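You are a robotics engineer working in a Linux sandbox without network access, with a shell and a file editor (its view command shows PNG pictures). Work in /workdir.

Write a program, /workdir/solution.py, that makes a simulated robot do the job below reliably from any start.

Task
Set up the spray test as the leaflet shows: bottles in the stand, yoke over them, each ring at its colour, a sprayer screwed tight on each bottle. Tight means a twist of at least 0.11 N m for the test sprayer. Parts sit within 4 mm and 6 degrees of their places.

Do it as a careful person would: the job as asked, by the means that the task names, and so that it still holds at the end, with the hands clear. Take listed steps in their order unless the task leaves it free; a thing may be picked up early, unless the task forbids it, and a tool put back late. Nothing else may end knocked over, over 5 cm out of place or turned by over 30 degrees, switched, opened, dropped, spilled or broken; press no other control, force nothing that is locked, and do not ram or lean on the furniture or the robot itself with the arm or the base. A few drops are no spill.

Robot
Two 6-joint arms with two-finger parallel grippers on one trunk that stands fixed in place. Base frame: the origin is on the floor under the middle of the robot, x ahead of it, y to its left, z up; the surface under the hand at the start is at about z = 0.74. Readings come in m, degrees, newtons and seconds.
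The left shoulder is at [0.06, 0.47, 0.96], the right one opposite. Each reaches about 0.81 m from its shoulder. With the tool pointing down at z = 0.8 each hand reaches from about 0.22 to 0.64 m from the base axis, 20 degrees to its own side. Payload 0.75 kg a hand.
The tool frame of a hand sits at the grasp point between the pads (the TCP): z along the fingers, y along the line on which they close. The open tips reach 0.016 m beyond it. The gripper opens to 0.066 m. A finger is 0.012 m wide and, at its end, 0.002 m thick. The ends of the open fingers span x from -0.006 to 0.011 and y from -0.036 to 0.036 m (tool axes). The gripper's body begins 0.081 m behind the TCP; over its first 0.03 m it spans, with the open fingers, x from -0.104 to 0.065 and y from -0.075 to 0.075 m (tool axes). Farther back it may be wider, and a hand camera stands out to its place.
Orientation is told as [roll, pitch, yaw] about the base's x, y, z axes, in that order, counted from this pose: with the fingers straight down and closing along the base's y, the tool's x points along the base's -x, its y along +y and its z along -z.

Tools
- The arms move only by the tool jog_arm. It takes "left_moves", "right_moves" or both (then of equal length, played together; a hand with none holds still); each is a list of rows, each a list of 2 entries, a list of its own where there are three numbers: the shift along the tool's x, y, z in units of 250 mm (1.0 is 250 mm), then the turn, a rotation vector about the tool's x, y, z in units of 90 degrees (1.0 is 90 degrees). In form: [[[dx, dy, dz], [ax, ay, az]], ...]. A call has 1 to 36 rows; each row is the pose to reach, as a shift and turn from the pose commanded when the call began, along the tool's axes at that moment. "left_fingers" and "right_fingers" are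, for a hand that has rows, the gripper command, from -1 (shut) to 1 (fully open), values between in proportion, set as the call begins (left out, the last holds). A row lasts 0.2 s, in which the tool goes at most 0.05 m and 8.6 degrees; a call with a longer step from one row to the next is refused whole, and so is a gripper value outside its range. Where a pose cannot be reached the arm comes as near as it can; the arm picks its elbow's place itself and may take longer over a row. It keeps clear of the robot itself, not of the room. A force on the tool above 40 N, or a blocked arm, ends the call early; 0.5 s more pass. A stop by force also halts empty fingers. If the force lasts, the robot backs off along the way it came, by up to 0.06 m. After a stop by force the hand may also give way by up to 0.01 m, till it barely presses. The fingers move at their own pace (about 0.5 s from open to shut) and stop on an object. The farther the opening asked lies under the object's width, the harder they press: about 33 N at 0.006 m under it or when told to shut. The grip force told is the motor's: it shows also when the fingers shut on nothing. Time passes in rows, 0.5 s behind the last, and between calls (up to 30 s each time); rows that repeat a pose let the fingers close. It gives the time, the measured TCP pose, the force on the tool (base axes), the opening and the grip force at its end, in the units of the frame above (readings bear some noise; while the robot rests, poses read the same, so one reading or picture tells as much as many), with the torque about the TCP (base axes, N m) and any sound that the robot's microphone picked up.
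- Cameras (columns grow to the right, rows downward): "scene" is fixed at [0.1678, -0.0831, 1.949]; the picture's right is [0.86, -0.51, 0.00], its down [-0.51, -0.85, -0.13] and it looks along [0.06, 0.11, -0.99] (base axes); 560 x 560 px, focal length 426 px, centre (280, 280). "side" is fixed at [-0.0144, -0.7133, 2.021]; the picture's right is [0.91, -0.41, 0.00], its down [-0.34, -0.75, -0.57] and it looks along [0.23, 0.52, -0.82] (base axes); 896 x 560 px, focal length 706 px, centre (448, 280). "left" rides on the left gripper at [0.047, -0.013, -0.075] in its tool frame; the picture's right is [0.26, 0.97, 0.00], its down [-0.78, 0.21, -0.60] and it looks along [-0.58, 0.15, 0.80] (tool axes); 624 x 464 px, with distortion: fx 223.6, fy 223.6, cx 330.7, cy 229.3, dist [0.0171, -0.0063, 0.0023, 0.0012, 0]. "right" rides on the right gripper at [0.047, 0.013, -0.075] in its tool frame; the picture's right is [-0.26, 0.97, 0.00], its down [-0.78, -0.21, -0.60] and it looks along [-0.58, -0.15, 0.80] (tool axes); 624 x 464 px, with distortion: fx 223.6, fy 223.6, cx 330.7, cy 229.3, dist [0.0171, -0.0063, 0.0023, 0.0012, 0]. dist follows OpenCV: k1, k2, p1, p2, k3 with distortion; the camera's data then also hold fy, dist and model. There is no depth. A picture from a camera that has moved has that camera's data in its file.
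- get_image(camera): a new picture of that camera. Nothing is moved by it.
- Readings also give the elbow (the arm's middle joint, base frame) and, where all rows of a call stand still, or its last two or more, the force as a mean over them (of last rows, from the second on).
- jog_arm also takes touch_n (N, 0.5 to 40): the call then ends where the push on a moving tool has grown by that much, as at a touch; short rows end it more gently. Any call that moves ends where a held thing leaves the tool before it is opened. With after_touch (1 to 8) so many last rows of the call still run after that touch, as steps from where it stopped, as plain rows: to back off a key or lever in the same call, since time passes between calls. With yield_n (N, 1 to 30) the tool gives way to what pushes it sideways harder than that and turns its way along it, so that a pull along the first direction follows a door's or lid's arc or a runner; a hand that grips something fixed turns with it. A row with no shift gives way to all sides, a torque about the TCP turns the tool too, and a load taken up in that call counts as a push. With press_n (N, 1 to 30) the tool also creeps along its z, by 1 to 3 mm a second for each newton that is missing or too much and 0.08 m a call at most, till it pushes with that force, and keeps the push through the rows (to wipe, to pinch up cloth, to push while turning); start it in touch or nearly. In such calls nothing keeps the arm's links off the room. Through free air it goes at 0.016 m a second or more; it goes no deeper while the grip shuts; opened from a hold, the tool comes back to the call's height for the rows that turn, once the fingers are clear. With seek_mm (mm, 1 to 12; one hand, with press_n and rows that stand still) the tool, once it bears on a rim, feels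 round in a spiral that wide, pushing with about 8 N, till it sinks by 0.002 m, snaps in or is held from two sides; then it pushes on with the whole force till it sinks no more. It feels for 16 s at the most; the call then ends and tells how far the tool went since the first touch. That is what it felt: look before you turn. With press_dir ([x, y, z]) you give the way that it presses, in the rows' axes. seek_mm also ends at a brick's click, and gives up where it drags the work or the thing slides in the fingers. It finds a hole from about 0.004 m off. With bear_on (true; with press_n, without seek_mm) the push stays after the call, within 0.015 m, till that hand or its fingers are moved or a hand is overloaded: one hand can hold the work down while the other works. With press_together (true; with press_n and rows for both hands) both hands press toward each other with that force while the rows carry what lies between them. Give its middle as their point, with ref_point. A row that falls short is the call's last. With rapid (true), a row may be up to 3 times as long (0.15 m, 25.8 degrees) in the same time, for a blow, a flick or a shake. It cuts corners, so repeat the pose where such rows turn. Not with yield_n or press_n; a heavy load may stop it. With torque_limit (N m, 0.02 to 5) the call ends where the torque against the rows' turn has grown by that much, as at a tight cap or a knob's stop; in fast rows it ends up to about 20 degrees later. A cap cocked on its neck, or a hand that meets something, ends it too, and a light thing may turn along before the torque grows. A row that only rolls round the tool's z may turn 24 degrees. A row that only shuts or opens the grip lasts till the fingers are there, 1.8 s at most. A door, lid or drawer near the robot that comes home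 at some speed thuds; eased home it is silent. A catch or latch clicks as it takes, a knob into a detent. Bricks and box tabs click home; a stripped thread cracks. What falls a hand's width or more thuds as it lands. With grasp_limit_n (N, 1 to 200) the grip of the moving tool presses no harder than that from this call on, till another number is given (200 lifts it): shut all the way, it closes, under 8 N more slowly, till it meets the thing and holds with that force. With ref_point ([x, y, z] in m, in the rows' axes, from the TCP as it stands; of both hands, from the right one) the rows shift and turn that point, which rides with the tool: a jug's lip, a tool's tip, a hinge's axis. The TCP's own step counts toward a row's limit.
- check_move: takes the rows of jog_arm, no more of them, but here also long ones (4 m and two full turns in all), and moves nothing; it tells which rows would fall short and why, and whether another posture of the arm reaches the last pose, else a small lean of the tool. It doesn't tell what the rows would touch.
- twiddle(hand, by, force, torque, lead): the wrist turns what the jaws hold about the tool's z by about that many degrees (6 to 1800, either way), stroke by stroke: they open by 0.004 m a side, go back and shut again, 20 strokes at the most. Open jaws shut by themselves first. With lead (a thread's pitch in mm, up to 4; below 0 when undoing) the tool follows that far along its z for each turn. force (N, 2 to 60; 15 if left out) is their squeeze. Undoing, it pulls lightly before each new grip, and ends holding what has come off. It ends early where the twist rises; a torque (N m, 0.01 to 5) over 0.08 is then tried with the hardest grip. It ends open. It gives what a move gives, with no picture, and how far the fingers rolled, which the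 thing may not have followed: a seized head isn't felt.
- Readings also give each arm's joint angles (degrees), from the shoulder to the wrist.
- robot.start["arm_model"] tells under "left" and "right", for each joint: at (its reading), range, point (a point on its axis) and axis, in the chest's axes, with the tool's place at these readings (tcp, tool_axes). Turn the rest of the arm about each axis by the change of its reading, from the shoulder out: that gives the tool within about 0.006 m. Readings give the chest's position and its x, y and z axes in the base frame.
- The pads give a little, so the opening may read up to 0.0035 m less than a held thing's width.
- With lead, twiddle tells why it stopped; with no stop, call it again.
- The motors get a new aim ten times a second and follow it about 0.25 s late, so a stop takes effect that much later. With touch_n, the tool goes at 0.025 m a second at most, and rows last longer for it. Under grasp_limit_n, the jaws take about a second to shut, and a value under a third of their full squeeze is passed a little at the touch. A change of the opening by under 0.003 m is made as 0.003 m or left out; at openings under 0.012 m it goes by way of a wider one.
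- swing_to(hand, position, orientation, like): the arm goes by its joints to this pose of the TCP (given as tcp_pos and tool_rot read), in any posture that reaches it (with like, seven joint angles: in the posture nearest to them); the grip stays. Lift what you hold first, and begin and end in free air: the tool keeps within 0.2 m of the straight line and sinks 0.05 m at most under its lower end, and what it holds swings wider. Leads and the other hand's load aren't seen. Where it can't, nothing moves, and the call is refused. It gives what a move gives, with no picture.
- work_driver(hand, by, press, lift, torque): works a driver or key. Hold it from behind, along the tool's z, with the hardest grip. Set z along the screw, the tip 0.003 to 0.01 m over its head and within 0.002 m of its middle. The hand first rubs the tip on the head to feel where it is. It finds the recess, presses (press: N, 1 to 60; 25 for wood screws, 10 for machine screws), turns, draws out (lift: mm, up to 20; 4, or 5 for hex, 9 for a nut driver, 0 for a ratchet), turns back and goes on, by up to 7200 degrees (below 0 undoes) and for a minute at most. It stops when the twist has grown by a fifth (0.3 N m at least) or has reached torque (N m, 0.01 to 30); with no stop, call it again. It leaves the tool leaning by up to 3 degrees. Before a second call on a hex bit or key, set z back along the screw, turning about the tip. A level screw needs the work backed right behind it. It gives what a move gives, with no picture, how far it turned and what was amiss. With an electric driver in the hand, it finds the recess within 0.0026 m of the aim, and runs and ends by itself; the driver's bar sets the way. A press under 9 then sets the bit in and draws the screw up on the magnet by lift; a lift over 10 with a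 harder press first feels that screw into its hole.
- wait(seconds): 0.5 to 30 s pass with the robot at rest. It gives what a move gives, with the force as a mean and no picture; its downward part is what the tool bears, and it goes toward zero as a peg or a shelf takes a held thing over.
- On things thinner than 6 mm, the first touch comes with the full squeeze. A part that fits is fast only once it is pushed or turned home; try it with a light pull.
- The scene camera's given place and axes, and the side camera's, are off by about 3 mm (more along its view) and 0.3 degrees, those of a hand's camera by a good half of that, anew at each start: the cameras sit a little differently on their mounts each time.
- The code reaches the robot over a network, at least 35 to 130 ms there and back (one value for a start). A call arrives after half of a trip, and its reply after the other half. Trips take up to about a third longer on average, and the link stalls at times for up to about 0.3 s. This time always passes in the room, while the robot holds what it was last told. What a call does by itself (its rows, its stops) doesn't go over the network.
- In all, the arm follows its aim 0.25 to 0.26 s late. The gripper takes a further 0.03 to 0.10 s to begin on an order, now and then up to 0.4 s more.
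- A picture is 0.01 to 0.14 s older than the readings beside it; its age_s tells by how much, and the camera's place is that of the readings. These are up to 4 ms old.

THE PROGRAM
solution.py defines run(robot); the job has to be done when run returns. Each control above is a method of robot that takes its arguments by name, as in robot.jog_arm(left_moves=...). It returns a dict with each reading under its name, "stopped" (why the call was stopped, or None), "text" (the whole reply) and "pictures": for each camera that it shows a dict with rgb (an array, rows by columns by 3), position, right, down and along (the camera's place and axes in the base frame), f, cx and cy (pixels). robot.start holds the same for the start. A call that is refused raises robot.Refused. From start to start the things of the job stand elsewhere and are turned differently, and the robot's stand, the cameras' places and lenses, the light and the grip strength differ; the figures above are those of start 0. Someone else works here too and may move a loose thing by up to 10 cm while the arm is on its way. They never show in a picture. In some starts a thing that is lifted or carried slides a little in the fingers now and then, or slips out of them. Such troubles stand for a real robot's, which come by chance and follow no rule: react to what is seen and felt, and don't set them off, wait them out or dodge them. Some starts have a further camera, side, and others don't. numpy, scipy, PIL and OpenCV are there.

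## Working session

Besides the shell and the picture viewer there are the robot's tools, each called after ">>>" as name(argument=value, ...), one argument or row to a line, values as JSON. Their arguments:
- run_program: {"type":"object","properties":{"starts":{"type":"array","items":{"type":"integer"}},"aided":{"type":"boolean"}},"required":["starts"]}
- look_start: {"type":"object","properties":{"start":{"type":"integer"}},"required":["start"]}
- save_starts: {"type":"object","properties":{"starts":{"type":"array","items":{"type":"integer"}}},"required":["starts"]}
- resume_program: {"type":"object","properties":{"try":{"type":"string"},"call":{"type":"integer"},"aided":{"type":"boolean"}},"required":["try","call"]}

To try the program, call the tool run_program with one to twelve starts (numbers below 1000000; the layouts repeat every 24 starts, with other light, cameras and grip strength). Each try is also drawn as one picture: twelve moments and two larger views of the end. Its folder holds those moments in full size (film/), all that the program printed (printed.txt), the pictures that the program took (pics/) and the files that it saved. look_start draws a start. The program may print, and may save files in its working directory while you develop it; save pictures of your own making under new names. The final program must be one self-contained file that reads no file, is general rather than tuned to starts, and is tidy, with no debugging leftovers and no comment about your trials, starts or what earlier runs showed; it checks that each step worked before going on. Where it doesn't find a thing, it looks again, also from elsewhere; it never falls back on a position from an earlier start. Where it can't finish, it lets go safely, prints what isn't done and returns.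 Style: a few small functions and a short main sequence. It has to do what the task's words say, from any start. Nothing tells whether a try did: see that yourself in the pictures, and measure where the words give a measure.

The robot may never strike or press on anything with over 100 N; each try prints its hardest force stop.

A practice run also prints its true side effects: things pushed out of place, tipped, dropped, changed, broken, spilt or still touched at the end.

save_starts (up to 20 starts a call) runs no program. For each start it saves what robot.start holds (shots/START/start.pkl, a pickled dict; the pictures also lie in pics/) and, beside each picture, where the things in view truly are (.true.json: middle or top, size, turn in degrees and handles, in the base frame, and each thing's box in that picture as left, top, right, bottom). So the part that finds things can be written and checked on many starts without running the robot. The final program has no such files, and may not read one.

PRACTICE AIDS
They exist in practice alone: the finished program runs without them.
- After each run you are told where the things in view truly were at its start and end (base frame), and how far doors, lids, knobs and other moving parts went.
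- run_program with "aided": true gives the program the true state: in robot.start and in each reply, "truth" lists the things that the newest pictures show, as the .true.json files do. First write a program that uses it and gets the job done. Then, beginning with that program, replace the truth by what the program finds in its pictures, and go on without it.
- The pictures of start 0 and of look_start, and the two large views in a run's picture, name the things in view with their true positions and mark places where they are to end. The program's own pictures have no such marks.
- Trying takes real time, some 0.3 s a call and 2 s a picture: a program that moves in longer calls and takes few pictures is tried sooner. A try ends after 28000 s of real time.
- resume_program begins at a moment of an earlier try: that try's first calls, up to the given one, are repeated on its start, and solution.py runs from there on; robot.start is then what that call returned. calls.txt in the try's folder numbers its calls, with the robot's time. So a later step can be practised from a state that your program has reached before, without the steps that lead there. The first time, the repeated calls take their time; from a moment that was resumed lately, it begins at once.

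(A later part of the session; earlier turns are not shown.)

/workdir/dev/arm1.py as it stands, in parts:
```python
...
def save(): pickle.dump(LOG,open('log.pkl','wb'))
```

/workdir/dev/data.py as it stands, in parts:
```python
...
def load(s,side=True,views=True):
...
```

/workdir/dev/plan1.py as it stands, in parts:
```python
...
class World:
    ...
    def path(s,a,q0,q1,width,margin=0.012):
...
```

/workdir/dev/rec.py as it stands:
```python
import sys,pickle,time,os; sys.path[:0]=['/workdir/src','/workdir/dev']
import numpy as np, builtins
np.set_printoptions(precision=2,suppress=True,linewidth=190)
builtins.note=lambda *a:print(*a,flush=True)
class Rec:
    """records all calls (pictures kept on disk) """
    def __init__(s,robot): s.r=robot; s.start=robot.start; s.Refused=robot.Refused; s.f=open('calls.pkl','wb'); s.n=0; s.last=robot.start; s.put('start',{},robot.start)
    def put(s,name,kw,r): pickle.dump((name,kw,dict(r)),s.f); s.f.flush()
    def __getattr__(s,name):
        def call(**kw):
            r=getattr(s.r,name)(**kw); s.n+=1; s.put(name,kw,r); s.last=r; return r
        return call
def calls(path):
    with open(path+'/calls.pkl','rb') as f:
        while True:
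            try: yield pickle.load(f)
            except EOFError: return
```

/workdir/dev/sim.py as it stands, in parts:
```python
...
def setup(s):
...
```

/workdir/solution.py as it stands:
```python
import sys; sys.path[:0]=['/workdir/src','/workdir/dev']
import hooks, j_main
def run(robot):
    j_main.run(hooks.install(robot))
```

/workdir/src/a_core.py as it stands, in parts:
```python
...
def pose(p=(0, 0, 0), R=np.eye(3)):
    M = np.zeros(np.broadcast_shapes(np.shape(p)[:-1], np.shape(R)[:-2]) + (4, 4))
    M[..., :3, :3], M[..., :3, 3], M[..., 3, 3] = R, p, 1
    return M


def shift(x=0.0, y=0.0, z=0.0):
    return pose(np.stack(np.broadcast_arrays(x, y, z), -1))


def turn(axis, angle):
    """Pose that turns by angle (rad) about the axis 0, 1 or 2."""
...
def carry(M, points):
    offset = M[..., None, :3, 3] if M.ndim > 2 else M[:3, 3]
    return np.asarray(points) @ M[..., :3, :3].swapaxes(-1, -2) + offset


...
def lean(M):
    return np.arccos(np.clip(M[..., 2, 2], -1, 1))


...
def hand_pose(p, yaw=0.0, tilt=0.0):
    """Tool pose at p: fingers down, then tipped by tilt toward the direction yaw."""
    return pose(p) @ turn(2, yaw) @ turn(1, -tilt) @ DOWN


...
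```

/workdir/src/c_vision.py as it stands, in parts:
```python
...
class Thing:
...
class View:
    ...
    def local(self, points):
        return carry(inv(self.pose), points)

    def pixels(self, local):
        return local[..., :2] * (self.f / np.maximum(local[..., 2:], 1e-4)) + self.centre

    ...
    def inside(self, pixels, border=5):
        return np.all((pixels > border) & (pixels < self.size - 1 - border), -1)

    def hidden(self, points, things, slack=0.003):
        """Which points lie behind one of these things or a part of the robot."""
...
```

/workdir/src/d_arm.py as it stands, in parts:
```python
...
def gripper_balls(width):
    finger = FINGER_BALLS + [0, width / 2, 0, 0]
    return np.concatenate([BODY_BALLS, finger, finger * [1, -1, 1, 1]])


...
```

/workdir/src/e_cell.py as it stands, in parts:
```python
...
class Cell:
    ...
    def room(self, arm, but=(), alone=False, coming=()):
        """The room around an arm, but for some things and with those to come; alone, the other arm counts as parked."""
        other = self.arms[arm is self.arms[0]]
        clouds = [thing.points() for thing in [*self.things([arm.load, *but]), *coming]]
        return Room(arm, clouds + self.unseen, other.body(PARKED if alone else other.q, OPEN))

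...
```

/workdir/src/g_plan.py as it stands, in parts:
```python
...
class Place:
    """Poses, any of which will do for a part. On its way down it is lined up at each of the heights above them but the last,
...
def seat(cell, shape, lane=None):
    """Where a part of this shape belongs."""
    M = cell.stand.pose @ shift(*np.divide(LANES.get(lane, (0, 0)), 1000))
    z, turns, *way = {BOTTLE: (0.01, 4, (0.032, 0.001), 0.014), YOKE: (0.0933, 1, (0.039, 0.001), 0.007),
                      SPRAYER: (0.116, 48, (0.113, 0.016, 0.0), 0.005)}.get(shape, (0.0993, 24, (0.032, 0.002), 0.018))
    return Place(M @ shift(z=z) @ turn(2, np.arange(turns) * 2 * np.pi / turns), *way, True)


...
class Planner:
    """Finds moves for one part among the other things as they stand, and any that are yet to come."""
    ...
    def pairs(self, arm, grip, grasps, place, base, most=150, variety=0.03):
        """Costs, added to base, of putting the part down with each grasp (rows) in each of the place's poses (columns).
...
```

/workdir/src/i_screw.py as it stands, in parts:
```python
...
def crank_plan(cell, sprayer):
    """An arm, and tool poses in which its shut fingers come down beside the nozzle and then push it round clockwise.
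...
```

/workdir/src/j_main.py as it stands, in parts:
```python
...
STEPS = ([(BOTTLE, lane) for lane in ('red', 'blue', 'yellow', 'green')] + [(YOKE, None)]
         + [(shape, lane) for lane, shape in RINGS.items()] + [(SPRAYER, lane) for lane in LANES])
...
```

View /workdir/start0/pics/000_side.png

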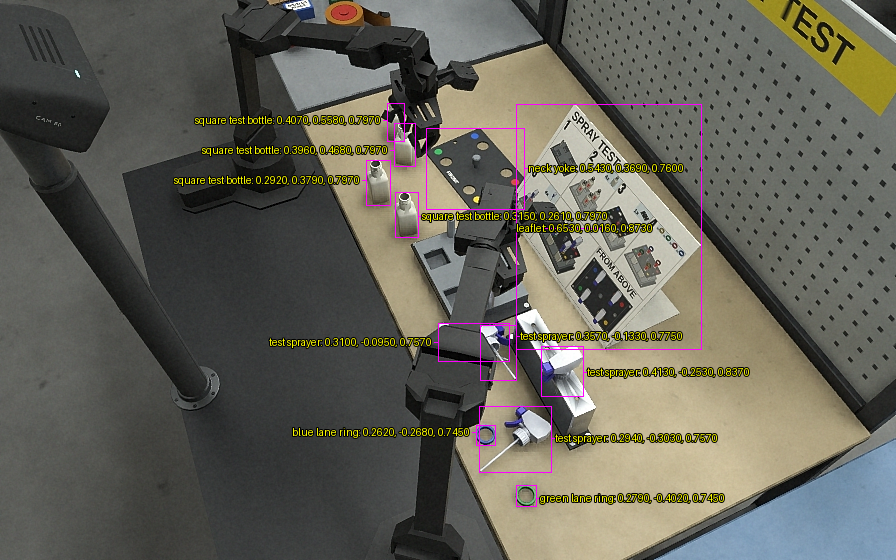

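```bash
cd /workdir; ls runs | head -40; ls runs/00[1-5]* | head -80; cat dev/data.py
```

```text
003_start6
004_start6
005_start0
005_start1
005_start10
005_start11
005_start2
005_start3
005_start4
005_start5
005_start6
005_start7
005_start8
005_start9
006_start33
006_start57
006_start81
006_start9
007_start10
008_start9
010_start33
010_start57
010_start81
010_start9
011_start57
012_start9
013_start9
014_start9
015_start9
016_start9
017_start9
018_start9
019_start9
020_start9
021_start33
021_start9
022_start33
022_start9
023_start0
023_start1
runs/003_start6:
pics

runs/004_start6:
calls.txt
film
film.png
log.pkl
pics
printed.txt
solution.py

runs/005_start0:
calls.txt
film
film.png
log.pkl
pics
printed.txt
solution.py

runs/005_start1:
calls.txt
film
film.png
log.pkl
pics
printed.txt
solution.py

runs/005_start10:
calls.txt
film
film.png
log.pkl
pics
printed.txt
solution.py

runs/005_start11:
calls.txt
film
film.png
log.pkl
pics
printed.txt
solution.py

runs/005_start2:
calls.txt
film
film.png
log.pkl
pics
printed.txt
solution.py

runs/005_start3:
calls.txt
film
film.png
log.pkl
pics
printed.txt
solution.py

runs/005_start4:
calls.txt
film
film.png
log.pkl
pics
printed.txt
solution.py

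runs/005_start5:
calls.txt
film
film.png
log.pkl
import sys,glob; sys.path[:0]=['/workdir/src','/workdir/dev']
from fake import *
from rec import calls
from e_cell import *
def folder(s): return sorted(glob.glob(f'/workdir/runs/02[234]_start{s}'))[-1]
def load(s,side=True,views=True):
    d=folder(s); C=pickle.load(open(d+'/cal.pkl','rb')); it=calls(d); start=next(it)[2]
    r=Kin(start); cell=Cell(r); cell.fixed=C['fixed']; cell.tints=C['tints']
    if not side: cell.fixed.pop('side',None)
    for a,e in zip(cell.arms,C['errors']): a.errors=e
    cell.fixtures=[Thing(n,sh,p) for (n,sh),p in zip((('stand',STAND),('rack',RACK),('leaflet',LEAFLET)),C['fixtures'])]
    cell.stand,cell.leaflet=cell.fixtures[0],cell.fixtures[2]
    truth={}; cell.robot=Still(start,{})
    for name,kw,rep in it:
        if name=='get_image':
            for t in rep['truth']: truth[t['name'],tuple(np.round(np.array(t['centre'])/.012))]=t
            if views and (kw['camera']!='side' or side): cell.robot.pics=rep['pictures']; cell.picture({'left':cell.arms[0],'right':cell.arms[1]}.get(kw['camera'],kw['camera']))
        else:
            for a in cell.arms: a.read(rep); a.goal=a.q
    cell.robot=r
    # true stand place
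    p=cell.stand.pose[:3,3]; true=np.array([.34+.05*round((p[0]-.34)/.05),.03+.05*round((p[1]-.03)/.05),.74])
    cell.to_true=pose(true)@inv(cell.stand.pose)
    return cell,[t for t in truth.values() if t['name']!='leaflet']
CENTRE={'sprayer':(.007,0,-.015),'bottle':(0,0,.057),'yoke':(0,0,.02),'ring':(0,0,.005)}
def compare(cell,thing,truth):
    kind=thing.name.split()[-1]; M=cell.to_true@thing.pose; c=carry(M,CENTRE[kind])
    t=min((t for t in truth if all(w in t['name'] for w in thing.name.split())),key=lambda t:norm(c-t['centre']))
    return (c-t['centre'])*1000,deg(lean(M))-t['tilt'],t
```

```bash
cd /workdir; export OMP_NUM_THREADS=1 OPENBLAS_NUM_THREADS=1; cat > tmp/l1.py <<'E'
import sys; sys.path[:0]=['/workdir/src','/workdir/dev']
from data import *
import builtins; builtins.note=lambda *a:None
from PIL import Image
best=[]
for s in (2,5,9,18,20,22):
    cell,truth=load(s)
    L=cell.leaflet.pose
    u,v=np.meshgrid(np.linspace(.21,-.21,1260),np.linspace(1,0,900))
    P=np.stack([-.0955+v*.1495,u,v*.265],-1).reshape(-1,3); W=carry(L,P)
    for view in cell.views:
        px=view.pixels(view.local(W)); ins=view.inside(px); 
        if ins.mean()<.6: continue
        hid=view.hidden(W[::997],[]).mean()
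        px2=px.reshape(900,1260,2).astype(np.float32)
        lower=px2[450:]; area=cv2.contourArea(np.array([lower[0,0],lower[0,-1],lower[-1,-1],lower[-1,0]]))
        if hid<.15 and ins.reshape(900,1260)[450:].mean()>.95: best.append((area,cv2.remap(view.rgb,px2,None,cv2.INTER_CUBIC)))
    best=sorted(best,key=lambda r:-r[0])[:6]
print([b[0] for b in best])
Image.fromarray(best[0][1]).save('tmp/a.png')
E
python tmp/l1.py
```

```text
[16396.499854526483, 14838.265052236151, 13265.796549608931, 13265.796549608931, 12934.79153231252, 12679.578282751027]
```

View /workdir/tmp/a.png

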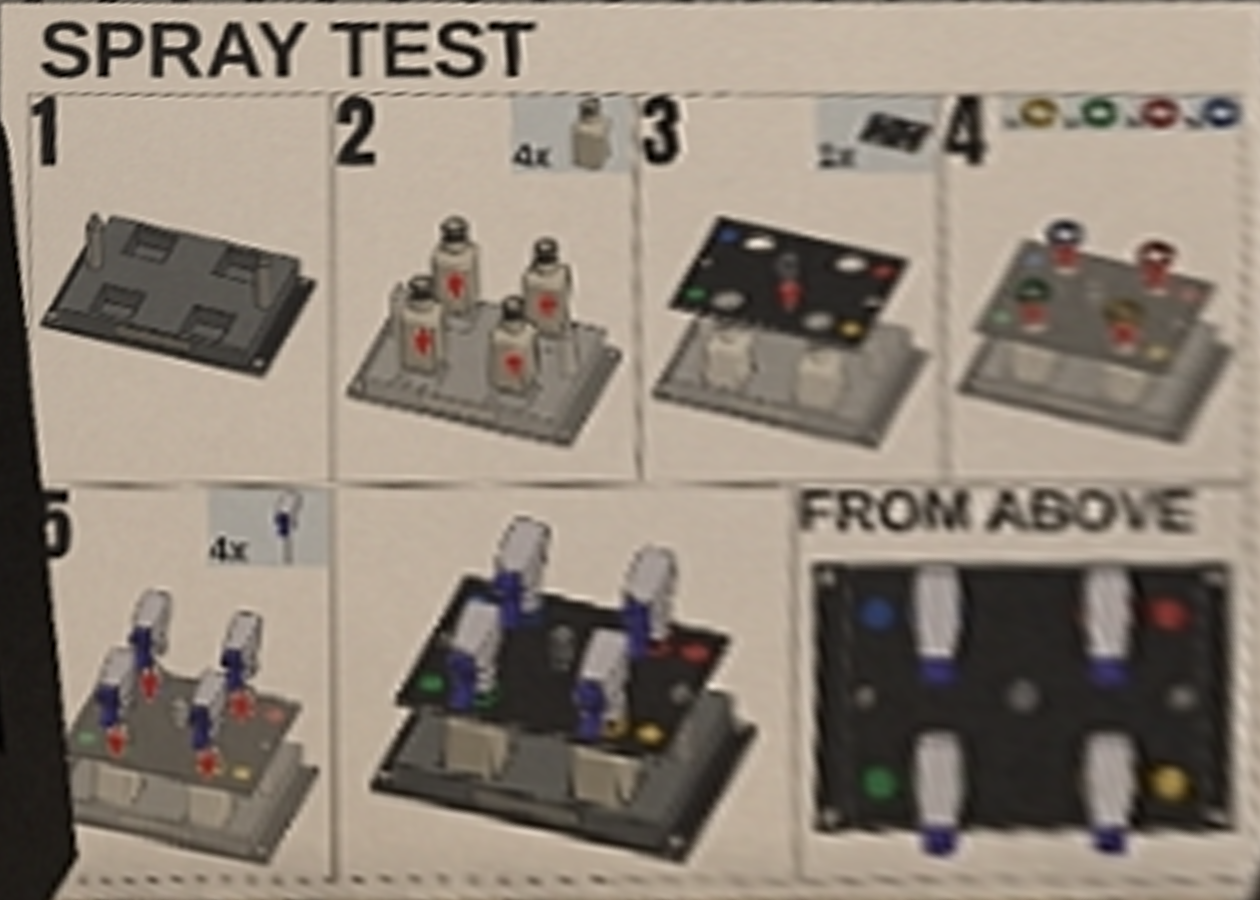

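```bash
cd /workdir; ls runs/007_start10 runs/007_start10/pics runs/004_start6/pics | head -60; head -40 runs/007_start10/solution.py
```

```text
runs/004_start6/pics:
000_left.json
000_left.png
000_right.json
000_right.png
000_scene.json
000_scene.png
000_side.json
000_side.png
004_scene.json
004_scene.png
006_left.json
006_left.png
008_left.json
008_left.png
011_left.json
011_left.png
013_left.json
013_left.png
015_left.json
015_left.png
018_right.json
018_right.png
020_right.json
020_right.png

runs/007_start10:
calls.txt
film
film.png
log.pkl
pics
printed.txt
solution.py

runs/007_start10/pics:
000_left.json
000_left.png
000_right.json
000_right.png
000_scene.json
000_scene.png
000_side.json
000_side.png
import sys; sys.path.insert(0,'/workdir/dev')
from bot0 import *
def run(robot):
    b=Bot(robot); rng=np.random.default_rng(1)
    b.swing('left',rpy([0.3,0.5,1.1],[0,0,0]))
    h='right'
    b.swing(h,rpy([0.3,-0.3,1.1],[0,0,0]))
    for M in (rpy([0.40,-0.05,0.93],[10,-10,30]),rpy([0.35,-0.55,0.85],[0,0,0])):
        b.jmove(h,rpy([0.3,-0.3,1.1],[0,0,0]))
        b.jmove(h,M); q0=ik(h,M)
        for k in range(3):
            b.r=robot.wait(seconds=[0.5,2,8][k]); b.log.append(dict(kind='wait',h=h,C=b.C[h],r=b.r))
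        A=np.radians([0.1,0.25,0.15,0.15,0.15,0.15])
        for k in list(range(1,13))+list(range(11,-13,-1))+list(range(-11,1)):
            b.rows(h,[fk(h,q0+A*k)])
        for k in (12,0,-12,0,4,0,-4,0,8,9,10,2,1,0):
            b.rows(h,[fk(h,q0+A*k)])
            b.r=robot.wait(seconds=1); b.log.append(dict(kind='wait',h=h,C=b.C[h],r=b.r))
    b.save()
```

```bash
cd /workdir; export OMP_NUM_THREADS=1 OPENBLAS_NUM_THREADS=1; cat > tmp/p6.py <<'E'
import sys; sys.path[:0]=['/workdir/src','/workdir/dev']
from sim import *
builtins.note=lambda *a:None
for s in map(int,sys.argv[1:]):
    cell=setup(s); cell.parts=[]; line='%2d %s'%(s,cell.stand.pose[:2,3].round(2))
    for shape,lane in STEPS:
        P=seat(cell,shape,lane).poses; t=Thing('',shape,P[0])
        if shape is SPRAYER:
            M=P[0]@turn(2,rad(-89)); pl=Place(M,(0.113,0.016,0.0),.005,True); t.pose=M
            pn=Planner.__new__(Planner); pn.cell=cell; pn.rooms={a:cell.room(a,[],True) for a in cell.arms}; pn.least=.0015; o=''
            for a in cell.arms:
                for gi,g in enumerate(GRIPS[SPRAYER]):
                    if gi==4: continue
                    c=pn.pairs(a,g,g.grasps,pl,g.cost,500,1.0)[:,0]
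                    side=np.abs(g.grasps[:,1,2])>.6
                    top=g.grasps[:,2,2]<-.6
                    if gi==0 and c[top].min()<5: o+=' %sT%.1f'%(a.side[0],c[top].min())
                    if side.any() and c[side].min()<5: o+=' %s%d:%.1f'%(a.side[0],gi,c[side].min())
            cell.parts.append(t)
            try: a,T,b=crank_plan(cell,t); k='%s%.0f/%d'%(a.side[0],180-deg(lean(T[0])),b)
            except Setback: k='--'
            line+='\n     %-6s %-7s%s'%(lane,k,o); t.pose=P[0]@turn(2,np.pi)
        else: cell.parts.append(t)
    print(line,flush=True)
E
python tmp/p6.py 0 1 2 3 4 5 6 7 8 9 10 11 > tmp/sa.txt & python tmp/p6.py 12 13 14 15 16 17 18 19 20 21 22 23 > tmp/sb.txt; wait; cat tmp/sa.txt tmp/sb.txt
```

```text
 0 [0.39 0.08]
     blue   l0/11   lT0.5 l1:1.7
     red    l24/15  lT0.6 rT2.8 r2:3.0
     green  l0/11   lT0.4 l1:1.9 l3:2.9 rT2.7
     yellow l8/11   lT0.4 l1:1.9 rT1.7 r1:1.8
 1 [ 0.39 -0.01]
     blue   l24/15  lT0.6 l1:2.1 rT3.3
     red    r16/15  rT1.8 r2:4.3
     green  l0/11   lT0.4 l1:1.9 l3:2.9 rT1.7 r1:1.8
     yellow r0/11   lT0.5 l1:1.8 rT1.3 r1:1.8
 2 [0.34 0.03]
     blue   l0/11   lT0.4 l1:1.6 l3:2.7 rT3.3
     red    r16/15  lT0.6 rT1.8
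     green  l0/11   lT0.4 l1:1.9 l3:2.7 rT1.7
     yellow r0/11   lT0.4 l1:1.8 rT1.8 r1:1.8
 3 [ 0.39 -0.02]
     blue   l24/15  lT0.6 l1:2.1 rT3.3
     red    r16/11  rT1.7
     green  l0/11   lT0.4 l1:1.9 l3:2.8 rT1.7 r1:1.9
     yellow r0/11   lT0.5 l1:1.8 rT1.4 r1:1.8
 4 [0.44 0.08]
     blue   l8/11   lT0.4
     red    l30/26  lT1.0 r2:3.1
     green  l0/11   lT0.4 l1:1.9 l3:3.0 r2:2.7
     yellow l16/15  lT0.4 l1:1.9 rT1.7 r1:1.8
 5 [ 0.49 -0.12]
     blue   r42/15  l1:2.0 rT2.9
     red    r16/15  rT1.8 r2:2.8
     green  r16/15  lT0.7 l1:1.7 l3:2.6 rT1.8 r1:1.6 r2:3.2
     yellow r0/11   l3:3.2 rT0.6 r1:1.6 r2:2.7 r3:2.6
 6 [ 0.39 -0.02]
     blue   l16/15  lT0.6 l1:2.1 rT3.3
     red    r16/15  rT1.8 r2:3.9
     green  l0/11   lT0.4 l1:1.9 l3:2.7 rT1.7 r1:1.8
     yellow r0/11   lT0.6 l1:1.8 rT1.1 r1:1.8
 7 [0.44 0.03]
     blue   l24/15  lT0.6 l1:3.0
     red    r30/15  rT3.3 r2:3.3
     green  l0/11   lT0.4 l1:1.9 l3:3.0 rT3.3 r1:2.2 r2:3.0
     yellow r16/15  lT0.6 l1:1.8 rT2.2 r1:1.8
 8 [ 0.39 -0.02]
     blue   l24/15  lT0.6 l1:2.1 rT3.3
     red    r16/15  rT1.8 r2:4.3
     green  l8/11   lT0.4 l1:1.9 l3:2.8 rT1.7 r1:1.8
     yellow r0/11   lT0.5 l1:1.8 rT1.3 r1:1.8
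 9 [0.39 0.03]
     blue   l8/11   lT0.4 l1:2.2 rT4.5
     red    r24/15  lT1.2 rT1.8 r2:3.1
     green  l0/11   lT0.4 l1:1.9 l3:2.9 rT1.7
     yellow r8/11   lT0.4 l1:1.8 rT1.8 r1:1.8
10 [0.39 0.08]
     blue   l0/11   lT0.4 l1:1.6
     red    l24/26  lT0.6 rT3.3 r2:3.0
     green  l0/11   lT0.4 l1:1.9 l3:2.8 rT3.3
     yellow l8/11   lT0.4 l1:1.9 rT1.7 r1:1.8
11 [0.39 0.13]
     blue   l0/11   lT0.5 l1:1.9 l3:3.7
     red    l16/15  lT0.4 rT4.8 r2:2.9
     green  l0/11   lT0.4 l1:2.1 l3:4.1
     yellow l0/11   lT0.4 l1:1.9 rT1.1 r1:2.4
12 [ 0.39 -0.02]
     blue   l24/15  lT0.6 l1:2.0 rT3.3
     red    r8/11   rT1.8 r2:3.3
     green  l8/11   lT0.4 l1:1.9 l3:2.9 rT1.7 r1:1.8
     yellow r0/11   lT0.5 l1:1.8 rT0.9 r1:1.8
13 [0.39 0.03]
     blue   l8/11   lT0.4 l1:2.0
     red    r24/15  lT1.0 rT1.8 r2:3.1
     green  l0/11   lT0.4 l1:1.9 l3:2.8 rT1.8 r1:1.9
     yellow r8/11   lT0.4 l1:1.8 rT1.8 r1:1.8
14 [0.34 0.03]
     blue   l0/11   lT0.4 l1:1.6 l3:3.4 rT3.3
     red    r16/11  lT0.6 rT1.8
     green  l0/11   lT0.4 l1:1.9 l3:2.7 rT1.7
     yellow r0/11   lT0.4 l1:1.8 rT1.7 r1:1.8
15 [0.39 0.08]
     blue   l0/11   lT0.5 l1:1.7
     red    l24/15  lT0.6 rT2.8 r2:2.9
     green  l0/11   lT0.4 l1:1.9 l3:2.9 rT2.7
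     yellow l8/11   lT0.4 l1:1.8 rT1.4 r1:1.8
16 [ 0.44 -0.07]
     blue   r30/15  lT0.7 l1:2.3 rT3.3
     red    r16/15  rT1.8 r2:4.5
     green  r16/15  lT0.6 l1:1.9 rT1.8 r1:1.7
     yellow r0/11   l1:1.9 rT0.8 r1:1.8
17 [0.44 0.12]
     blue   l8/11   lT0.5 l1:2.3 l3:3.4
     red    l24/15  lT0.6 r2:2.9
     green  l0/11   lT0.5 l1:2.1 l2:2.8 l3:3.9 r2:2.6
     yellow l0/11   lT0.4 l1:1.9 rT3.3 r1:2.0 r2:3.6
18 [0.49 0.08]
     blue   l24/15  lT0.8 l1:2.3 l3:3.8
     red    --      r2:3.6
     green  l0/11   lT0.5 l1:1.7 l2:2.0 l3:4.3 r2:2.6
     yellow l24/15  lT0.6 l1:1.7 l2:4.7 l3:2.7 rT2.0 r1:1.9 r2:3.0
19 [0.4  0.03]
     blue   l8/11   lT0.5 l1:1.8
     red    r24/15  lT0.8 rT1.8 r2:3.1
     green  l0/11   lT0.4 l1:1.9 l3:2.8 rT1.8 r1:2.0
     yellow r8/11   lT0.4 l1:1.8 rT1.8 r1:1.8
20 [ 0.49 -0.02]
     blue   l42/26  lT1.7 l1:3.3
     red    r42/15  rT3.4 r2:4.3
     green  l16/15  lT0.6 l1:1.7 l3:3.1 rT3.3 r1:1.9 r2:2.5
     yellow r8/11   l1:1.7 l3:2.8 rT1.8 r1:1.6 r2:3.3 r3:3.8
21 [0.34 0.13]
     blue   l0/11   lT0.5 l1:1.6
     red    l0/11   lT0.4 rT2.8 r2:3.8
     green  l0/11   lT0.4 l1:2.1 l3:3.0 rT4.8
     yellow l0/11   lT0.4 l1:1.9 rT1.1
22 [0.49 0.08]
     blue   l24/15  lT0.6 l1:2.5 l3:4.1
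     red    l36/26  r2:3.4
     green  l0/11   lT0.4 l1:1.7 l2:2.2 l3:4.3 r2:2.2
     yellow l16/15  lT0.6 l1:1.7 rT2.7 r1:1.9 r2:2.3
23 [ 0.44 -0.06]
     blue   r42/15  lT0.7 l1:2.2 rT3.3
     red    r16/15  rT1.8 r2:3.5
     green  r16/11  lT0.6 l1:1.7 rT1.7 r1:1.8
     yellow r0/11   l1:1.9 rT0.9 r1:1.8
```

```bash
cd /workdir; export OMP_NUM_THREADS=1 OPENBLAS_NUM_THREADS=1
grep -h "crank " runs/026_*/log.txt | grep tilt; grep -h "cranked" runs/026_*/log.txt; cat > tmp/p7.py <<'E'
import sys; sys.path[:0]=['/workdir/src','/workdir/dev']
from j_main import *
balls=gripper_balls(.001)
for R,H in((.039,.05),(.03,.058)):
  for tilt in (0,8,16,24,32,40,48):
    for roll in (0,90):
        h=hand_pose((0,0,0),0,rad(tilt))@turn(2,rad(roll)); h=h@shift(z=.012/-h[2,2]-.016)
        a=rad(np.arange(0,181,20)); c=carry(shift(R*np.cos(a),R*np.sin(a),H)@h,balls[:,:3])
        d=(np.hypot((np.hypot(c[...,0],c[...,1])-.013).clip(0),(c[...,2]-.06).clip(0))-balls[:,3]).min(1)
        print(R,tilt,roll,(d*1000).round(0))
E
python tmp/p7.py; grep "   crank" runs/026_start7/log.txt | head -70 | cut -c1-100
```

```text
[ 447  883] crank left tilt 0 yaw 168.75556785122083
[ 563 1086] crank left tilt 16 yaw -134.91720902230907
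[ 770 1460] crank left tilt 0 yaw 118.78320221943494
[ 905 1707] crank left tilt 0 yaw 179.90366153359074
[ 430  934] crank left tilt 16 yaw -119.098222651834
[ 539 1142] crank right tilt 16 yaw -165.99019553036368
[ 640 1324] crank left tilt 8 yaw 179.83825864217766
[ 731 1505] crank right tilt 0 yaw 179.185334590786
[ 478  994] crank left tilt 24 yaw -16.003411899209233
[ 563 1150] crank right tilt 32 yaw 178.7567437200663
[ 507  988] cranked 100 True share 0.67 turned 450 lean 0.3 [-1.55  1.6  -4.37]
[ 624 1197] cranked 102 True share 0.58 turned 453 lean 2.0 [-0.7  -1.54 -2.77]
[ 831 1572] cranked 101 True share 0.73 turned 449 lean 0.9 [-0.88  0.12 -2.55]
[ 967 1820] cranked 103 True share 0.62 turned 451 lean 0.5 [-0.3   0.35 -4.36]
[ 492 1050] cranked 103 True share 0.72 turned 452 lean 0.5 [-0.7   0.53 -3.18]
[ 598 1246] cranked 101 True share 0.81 turned 452 lean 0.2 [ 0.14  0.1  -3.88]
[ 701 1440] cranked 101 True share 0.65 turned 450 lean 0.3 [-2.19 -1.68 -5.07]
[ 790 1611] cranked 101 True share 0.71 turned 451 lean 0.8 [-1.43 -0.87 -3.23]
[ 536 1096] cranked 99 True share 0.76 turned 452 lean 0.5 [ 0.85  0.2  -5.03]
[ 623 1255] cranked 101 True share 0.82 turned 453 lean 0.2 [ 0.22  0.47 -4.58]
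0.039 0 0 [14. 11.  9.  9. 11. 11. 10. 10. 12. 15.]
0.039 0 90 [12. 10. 10. 11. 13. 13. 11. 10. 10. 12.]
0.039 8 0 [12.  9.  7.  8. 11. 11. 11. 12. 14. 17.]
0.039 8 90 [10.  8.  8. 10. 13. 14. 12. 12. 13. 15.]
0.039 16 0 [10.  6.  5.  7. 11. 12. 12. 14. 16. 19.]
0.039 16 90 [ 6.  5.  6.  9. 13. 14. 13. 13. 15. 17.]
0.039 24 0 [ 7.  3.  3.  5. 10. 12. 13. 15. 17. 18.]
0.039 24 90 [ 2.  1.  2.  7. 13. 14. 14. 15. 17. 18.]
0.039 32 0 [ 3. -1. -1.  2.  9. 12. 14. 16. 16. 16.]
0.039 32 90 [-3. -4. -2.  5. 13. 14. 15. 16. 16. 16.]
0.039 40 0 [-1. -5. -5. -1.  8. 12. 14. 15. 14. 14.]
0.039 40 90 [-7. -8. -5.  4. 13. 14. 15. 15. 14. 14.]
0.039 48 0 [-3. -9. -9. -1.  8. 12. 14. 14. 11. 11.]
0.039 48 90 [-7. -9. -6.  4. 13. 14. 15. 14. 11. 11.]
0.03 0 0 [7. 5. 5. 5. 7. 7. 6. 6. 7. 9.]
0.03 0 90 [8. 6. 6. 6. 8. 8. 6. 6. 6. 8.]
0.03 8 0 [ 6.  4.  4.  4.  7.  7.  6.  7.  8. 10.]
0.03 8 90 [7. 5. 5. 6. 8. 8. 7. 7. 7. 9.]
0.03 16 0 [ 6.  3.  3.  4.  6.  7.  7.  8.  9. 10.]
0.03 16 90 [5. 4. 4. 5. 8. 9. 8. 7. 8. 9.]
0.03 24 0 [4. 2. 2. 3. 6. 7. 7. 8. 8. 9.]
0.03 24 90 [2. 2. 2. 4. 8. 9. 8. 8. 8. 9.]
0.03 32 0 [ 2. -0. -1.  1.  4.  7.  7.  7.  7.  7.]
0.03 32 90 [-0. -1. -1.  2.  7.  8.  8.  7.  7.  7.]
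0.03 40 0 [-0. -3. -4. -2.  3.  7.  7.  6.  5.  5.]
0.03 40 90 [-3. -5. -4.  0.  6.  8.  8.  7.  5.  5.]
0.03 48 0 [-2. -4. -5. -2.  2.  6.  6.  5.  2.  2.]
0.03 48 90 [-6. -6. -6. -1.  5.  8.  7.  5.  2.  2.]
[ 486 1012]    crank 3 lag 0.4 push -2.3 z -0.3 [ 2.5 -1.4  0.3]
[ 487 1014]    crank 6 lag -0.2 push 1.5 z -0.1 [-1.5  1.3 -1.2]
[ 488 1016]    crank 9 lag 2.4 push 2.7 z 0.8 [-2.1  2.9 -1. ]
[ 489 1018]    crank 12 lag 6.2 push 2.8 z 1.6 [ 0.7  2.7 -0.7]
[ 490 1019]    crank 15 lag 4.9 push 1.3 z 2.0 [1.9 0.2 0.3]
[ 491 1021]    crank 18 lag 2.0 push -0.0 z 2.4 [ 1.4 -1.8  0.6]
[ 492 1023]    crank 21 lag 0.4 push -0.8 z 0.9 [-1.5  1.4 -0.6]
[ 493 1025]    crank 24 lag 1.6 push 0.9 z 2.1 [ 1.  -0.4  0.5]
[ 494 1027]    crank 27 lag 2.1 push 3.3 z 3.2 [ 3.  -3.4  2.3]
[ 495 1028]    crank 30 lag 2.5 push 4.4 z 3.5 [ 3.4 -3.4  2.4]
[ 496 1030]    crank 33 lag 1.7 push 4.0 z 1.8 [ 2.5 -3.4  2.7]
[ 497 1032]    crank 36 lag 0.7 push 1.2 z 2.0 [ 0.8 -0.9 -0.6]
[ 498 1034]    crank 39 lag 2.1 push 3.8 z 2.0 [ 2.4 -3.1  2.3]
[ 499 1036]    crank 42 lag 1.5 push 2.2 z 1.7 [ 0.7 -2.1  1.9]
[ 500 1037]    crank 45 lag 1.5 push 3.0 z 1.1 [ 3.7 -3.4  1.7]
[ 501 1039]    crank 48 lag 0.6 push 1.1 z 0.9 [ 1.9 -1.9  1.5]
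[ 502 1041]    crank 51 lag 2.0 push 0.9 z 0.9 [ 1.7 -2.3  1. ]
[ 503 1043]    crank 54 lag 1.4 push 0.8 z 0.4 [ 1.1 -2.6 -0.3]
[ 504 1044]    crank 57 lag 1.2 push 1.4 z 0.2 [-1.9  0.8 -1.6]
[ 505 1046]    crank 60 lag 1.2 push 1.3 z -0.1 [-1.4  0.6 -1.8]
[ 506 1048]    crank 63 lag 0.1 push -0.6 z -0.3 [ 0.5 -0.9  0.2]
[ 507 1050]    crank 66 lag 0.9 push 3.5 z 0.1 [-3.3  1.3 -1.4]
[ 508 1052]    crank 69 lag 0.8 push 1.6 z -0.7 [-0.9  1.4 -1.1]
[ 509 1053]    crank 72 lag -0.0 push -3.0 z 0.4 [ 3.1 -1.4  0. ]
[ 510 1055]    crank 75 lag 0.4 push -0.4 z 0.5 [ 0.3 -0.3 -0.6]
[ 511 1057]    crank 78 lag 0.6 push -0.4 z 0.1 [ 1.5 -0.2 -0.3]
[ 512 1058]    crank 79 lag 0.9 push 2.5 z 0.6 [-2.7  2.3 -0.8]
[ 513 1060]    crank 80 lag 1.1 push 2.3 z 1.5 [-2.9  2.4 -0.6]
[ 514 1062]    crank 81 lag 1.6 push 2.3 z 1.3 [-2.   2.5 -1.2]
[ 515 1063]    crank 82 lag 2.8 push 2.2 z 1.2 [-1.2  2.5 -0.2]
[ 516 1065]    crank 83 lag 3.7 push 0.9 z 2.3 [0.5 0.8 0.7]
[ 517 1066]    crank 84 lag 4.4 push 2.0 z 2.4 [-0.9  2.5  0.3]
[ 518 1068]    crank 85 lag 4.8 push 1.9 z 2.1 [-0.2  2.2 -0.1]
[ 519 1069]    crank 86 lag 4.1 push 2.6 z 2.7 [0.5 2.7 0.5]
[ 520 1071]    crank 87 lag 4.3 push 0.6 z 2.1 [0.8 0.1 1.2]
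[ 521 1072]    crank 88 lag 3.7 push 1.2 z 1.8 [-1.2  2.6  0.1]
[ 522 1074]    crank 89 lag 4.2 push 0.4 z 1.2 [0.2 0.4 1.8]
[ 523 1076]    crank 90 lag 5.6 push 2.3 z 2.0 [ 5.4 -3.   2.8]
[ 524 1077]    crank 91 lag 6.4 push 3.7 z 2.2 [ 5.2 -1.1  0.3]
[ 525 1079]    crank 92 lag 7.8 push 2.8 z 3.2 [2.7 0.9 2.3]
[ 526 1081]    crank 93 lag 9.0 push 3.7 z 3.7 [4.  0.1 1. ]
[ 527 1082]    crank 94 lag 10.1 push 6.3 z 3.9 [ 7.2 -1.5  2.8]
[ 528 1084]    crank 95 lag 12.2 push 8.7 z 3.8 [10.  -4.   5.1]
[ 529 1086]    crank 96 lag 11.7 push 4.9 z 5.1 [ 5.  -0.4  0.1]
[ 530 1087]    crank 97 lag 12.5 push 8.0 z 5.0 [ 8.2 -2.4  0.9]
[ 531 1089]    crank 98 lag 12.2 push 7.8 z 5.6 [ 7.8 -2.   0.7]
[ 532 1090]    crank 99 lag 14.4 push 15.6 z 5.9 [14.9 -7.4  3.3]
[ 571 1168]    crank 3 lag 0.5 push 0.1 z -1.6 [ 0.5  0.3 -0.6]
[ 572 1170]    crank 6 lag 0.5 push 0.6 z 0.4 [-0.2 -0.7 -0.7]
[ 573 1172]    crank 9 lag 1.2 push 1.9 z -0.5 [-1.6 -2.2 -1.8]
[ 574 1174]    crank 12 lag 0.8 push -0.6 z 0.8 [1.3 0.5 0.4]
[ 575 1176]    crank 15 lag 1.3 push 3.7 z 0.7 [-3.4 -2.7 -1.3]
[ 576 1177]    crank 18 lag 0.5 push -0.6 z 0.3 [0.4 0.4 0.9]
[ 577 1179]    crank 21 lag 0.7 push 3.6 z 0.3 [-2.8 -2.3 -1. ]
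[ 578 1181]    crank 24 lag 1.6 push -1.6 z -0.3 [ 1.4  0.9 -0.4]
[ 579 1183]    crank 27 lag 1.7 push 0.0 z 0.4 [ 0.  -0.2  0.4]
[ 580 1184]    crank 30 lag 3.2 push 0.0 z 2.2 [0.2 2.2 0.9]
[ 581 1186]    crank 33 lag 5.3 push 0.6 z 5.8 [-0.1  1.4  1. ]
[ 582 1188]    crank 36 lag 6.3 push 2.1 z 6.3 [-0.2  3.2  1. ]
[ 583 1190]    crank 39 lag 3.1 push 1.7 z 5.7 [-1.3  1.2  0. ]
[ 584 1192]    crank 42 lag -1.1 push -0.1 z 2.4 [0.2 0.  0.8]
[ 585 1194]    crank 45 lag 3.6 push 2.3 z 3.7 [1.1 2.5 2.5]
[ 586 1195]    crank 48 lag 1.5 push -0.3 z 4.9 [ 0.7 -0.4  1.1]
[ 587 1197]    crank 51 lag 1.3 push 4.8 z 3.6 [4.6 3.4 4.3]
[ 588 1199]    crank 54 lag 0.0 push 0.1 z 2.2 [-0.2  0.3  0.2]
[ 589 1200]    crank 57 lag 0.6 push 4.7 z 1.2 [3.8 2.8 2.1]
[ 590 1202]    crank 60 lag 0.3 push 0.2 z 1.2 [0.  0.4 0.2]
[ 591 1204]    crank 63 lag 1.1 push 3.4 z 1.2 [3.2 1.6 1.6]
[ 592 1206]    crank 66 lag 1.3 push 2.0 z 1.3 [2.2 1.3 1.3]
[ 593 1208]    crank 69 lag 0.4 push 0.2 z -0.5 [-0.1 -0.8 -0.5]
```

```bash
cd /workdir; for f in runs/026_*/log.txt; do grep -B11 "cranked" $f | awk '/   crank/{for(i=1;i<=NF;i++){if($i=="crank")k=$(i+1); if($i=="lag")l=$(i+1); if($i=="push")p=$(i+1)}; printf "%s:%s/%s ",k,l,p} /cranked/{print $0}' | cut -c1-210; done
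```

```text
90:1.2/0.4 91:1.9/0.9 92:3.0/3.3 93:4.1/2.9 94:4.4/3.1 95:5.6/6.2 96:6.3/4.6 97:6.3/7.5 98:7.1/9.7 99:7.4/10.0 100:9.5/15.4 [ 507  988] cranked 100 True share 0.67 turned 450 lean 0.3 [-1.55  1.6  -4.37]
92:2.9/3.6 93:2.8/0.7 94:3.8/3.4 95:5.6/3.0 96:5.2/3.9 97:7.2/4.5 98:8.8/4.4 99:10.5/5.0 100:11.7/4.7 101:12.7/4.9 102:15.6/7.6 [ 624 1197] cranked 102 True share 0.58 turned 453 lean 2.0 [-0.7  -1.54 -2.77]
91:1.0/2.4 92:0.9/2.9 93:1.2/3.1 94:1.8/4.0 95:2.3/5.4 96:2.4/4.5 97:2.1/7.2 98:1.5/4.7 99:3.3/10.5 100:5.8/15.3 101:8.5/18.0 [ 831 1572] cranked 101 True share 0.73 turned 449 lean 0.9 [-0.88  0.12 -2.55]
93:1.9/0.9 94:4.5/1.2 95:4.9/3.1 96:6.7/3.5 97:7.3/3.8 98:8.9/5.1 99:9.8/6.0 100:9.8/5.8 101:11.4/9.0 102:13.5/12.3 103:15.7/15.4 [ 967 1820] cranked 103 True share 0.62 turned 451 lean 0.5 [-0.3   0.35 -4.36]
93:3.2/2.6 94:2.9/1.1 95:4.9/3.7 96:5.0/5.8 97:7.3/6.2 98:7.6/5.9 99:7.1/4.7 100:8.4/4.4 101:11.3/7.2 102:13.8/7.6 103:16.9/9.2 [ 492 1050] cranked 103 True share 0.72 turned 452 lean 0.5 [-0.7   0.53 -3.18]
91:0.7/0.1 92:0.8/1.6 93:0.6/1.1 94:0.8/-0.0 95:1.5/3.5 96:1.1/4.0 97:1.5/3.9 98:1.8/2.4 99:3.9/10.0 100:6.7/13.8 101:10.0/21.0 [ 598 1246] cranked 101 True share 0.81 turned 452 lean 0.2 [ 0.14  0.1  -3.88]
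91:3.1/1.6 92:3.2/1.9 93:5.6/3.7 94:5.5/3.5 95:7.9/4.0 96:8.8/4.1 97:9.3/6.1 98:10.1/5.9 99:10.1/7.1 100:12.6/7.5 101:14.8/9.6 [ 701 1440] cranked 101 True share 0.65 turned 450 lean 0.3 [-2.19 -1.68 -5.07]
91:0.6/4.1 92:-0.4/4.3 93:0.0/3.6 94:1.0/2.5 95:1.1/3.3 96:2.6/6.3 97:2.9/4.1 98:3.5/6.5 99:5.3/8.3 100:8.3/11.1 101:10.8/13.0 [ 790 1611] cranked 101 True share 0.71 turned 451 lean 0.8 [-1.43 -0.87 -3.23]
89:4.2/0.4 90:5.6/2.3 91:6.4/3.7 92:7.8/2.8 93:9.0/3.7 94:10.1/6.3 95:12.2/8.7 96:11.7/4.9 97:12.5/8.0 98:12.2/7.8 99:14.4/15.6 [ 536 1096] cranked 99 True share 0.76 turned 452 lean 0.5 [ 0.85  0.2  -5.03]
91:1.2/3.7 92:1.3/1.0 93:2.2/0.9 94:1.8/2.9 95:2.8/5.0 96:3.6/5.2 97:4.4/5.2 98:4.7/2.0 99:6.8/3.8 100:7.8/5.5 101:11.5/13.0 [ 623 1255] cranked 101 True share 0.82 turned 453 lean 0.2 [ 0.22  0.47 -4.58]
```

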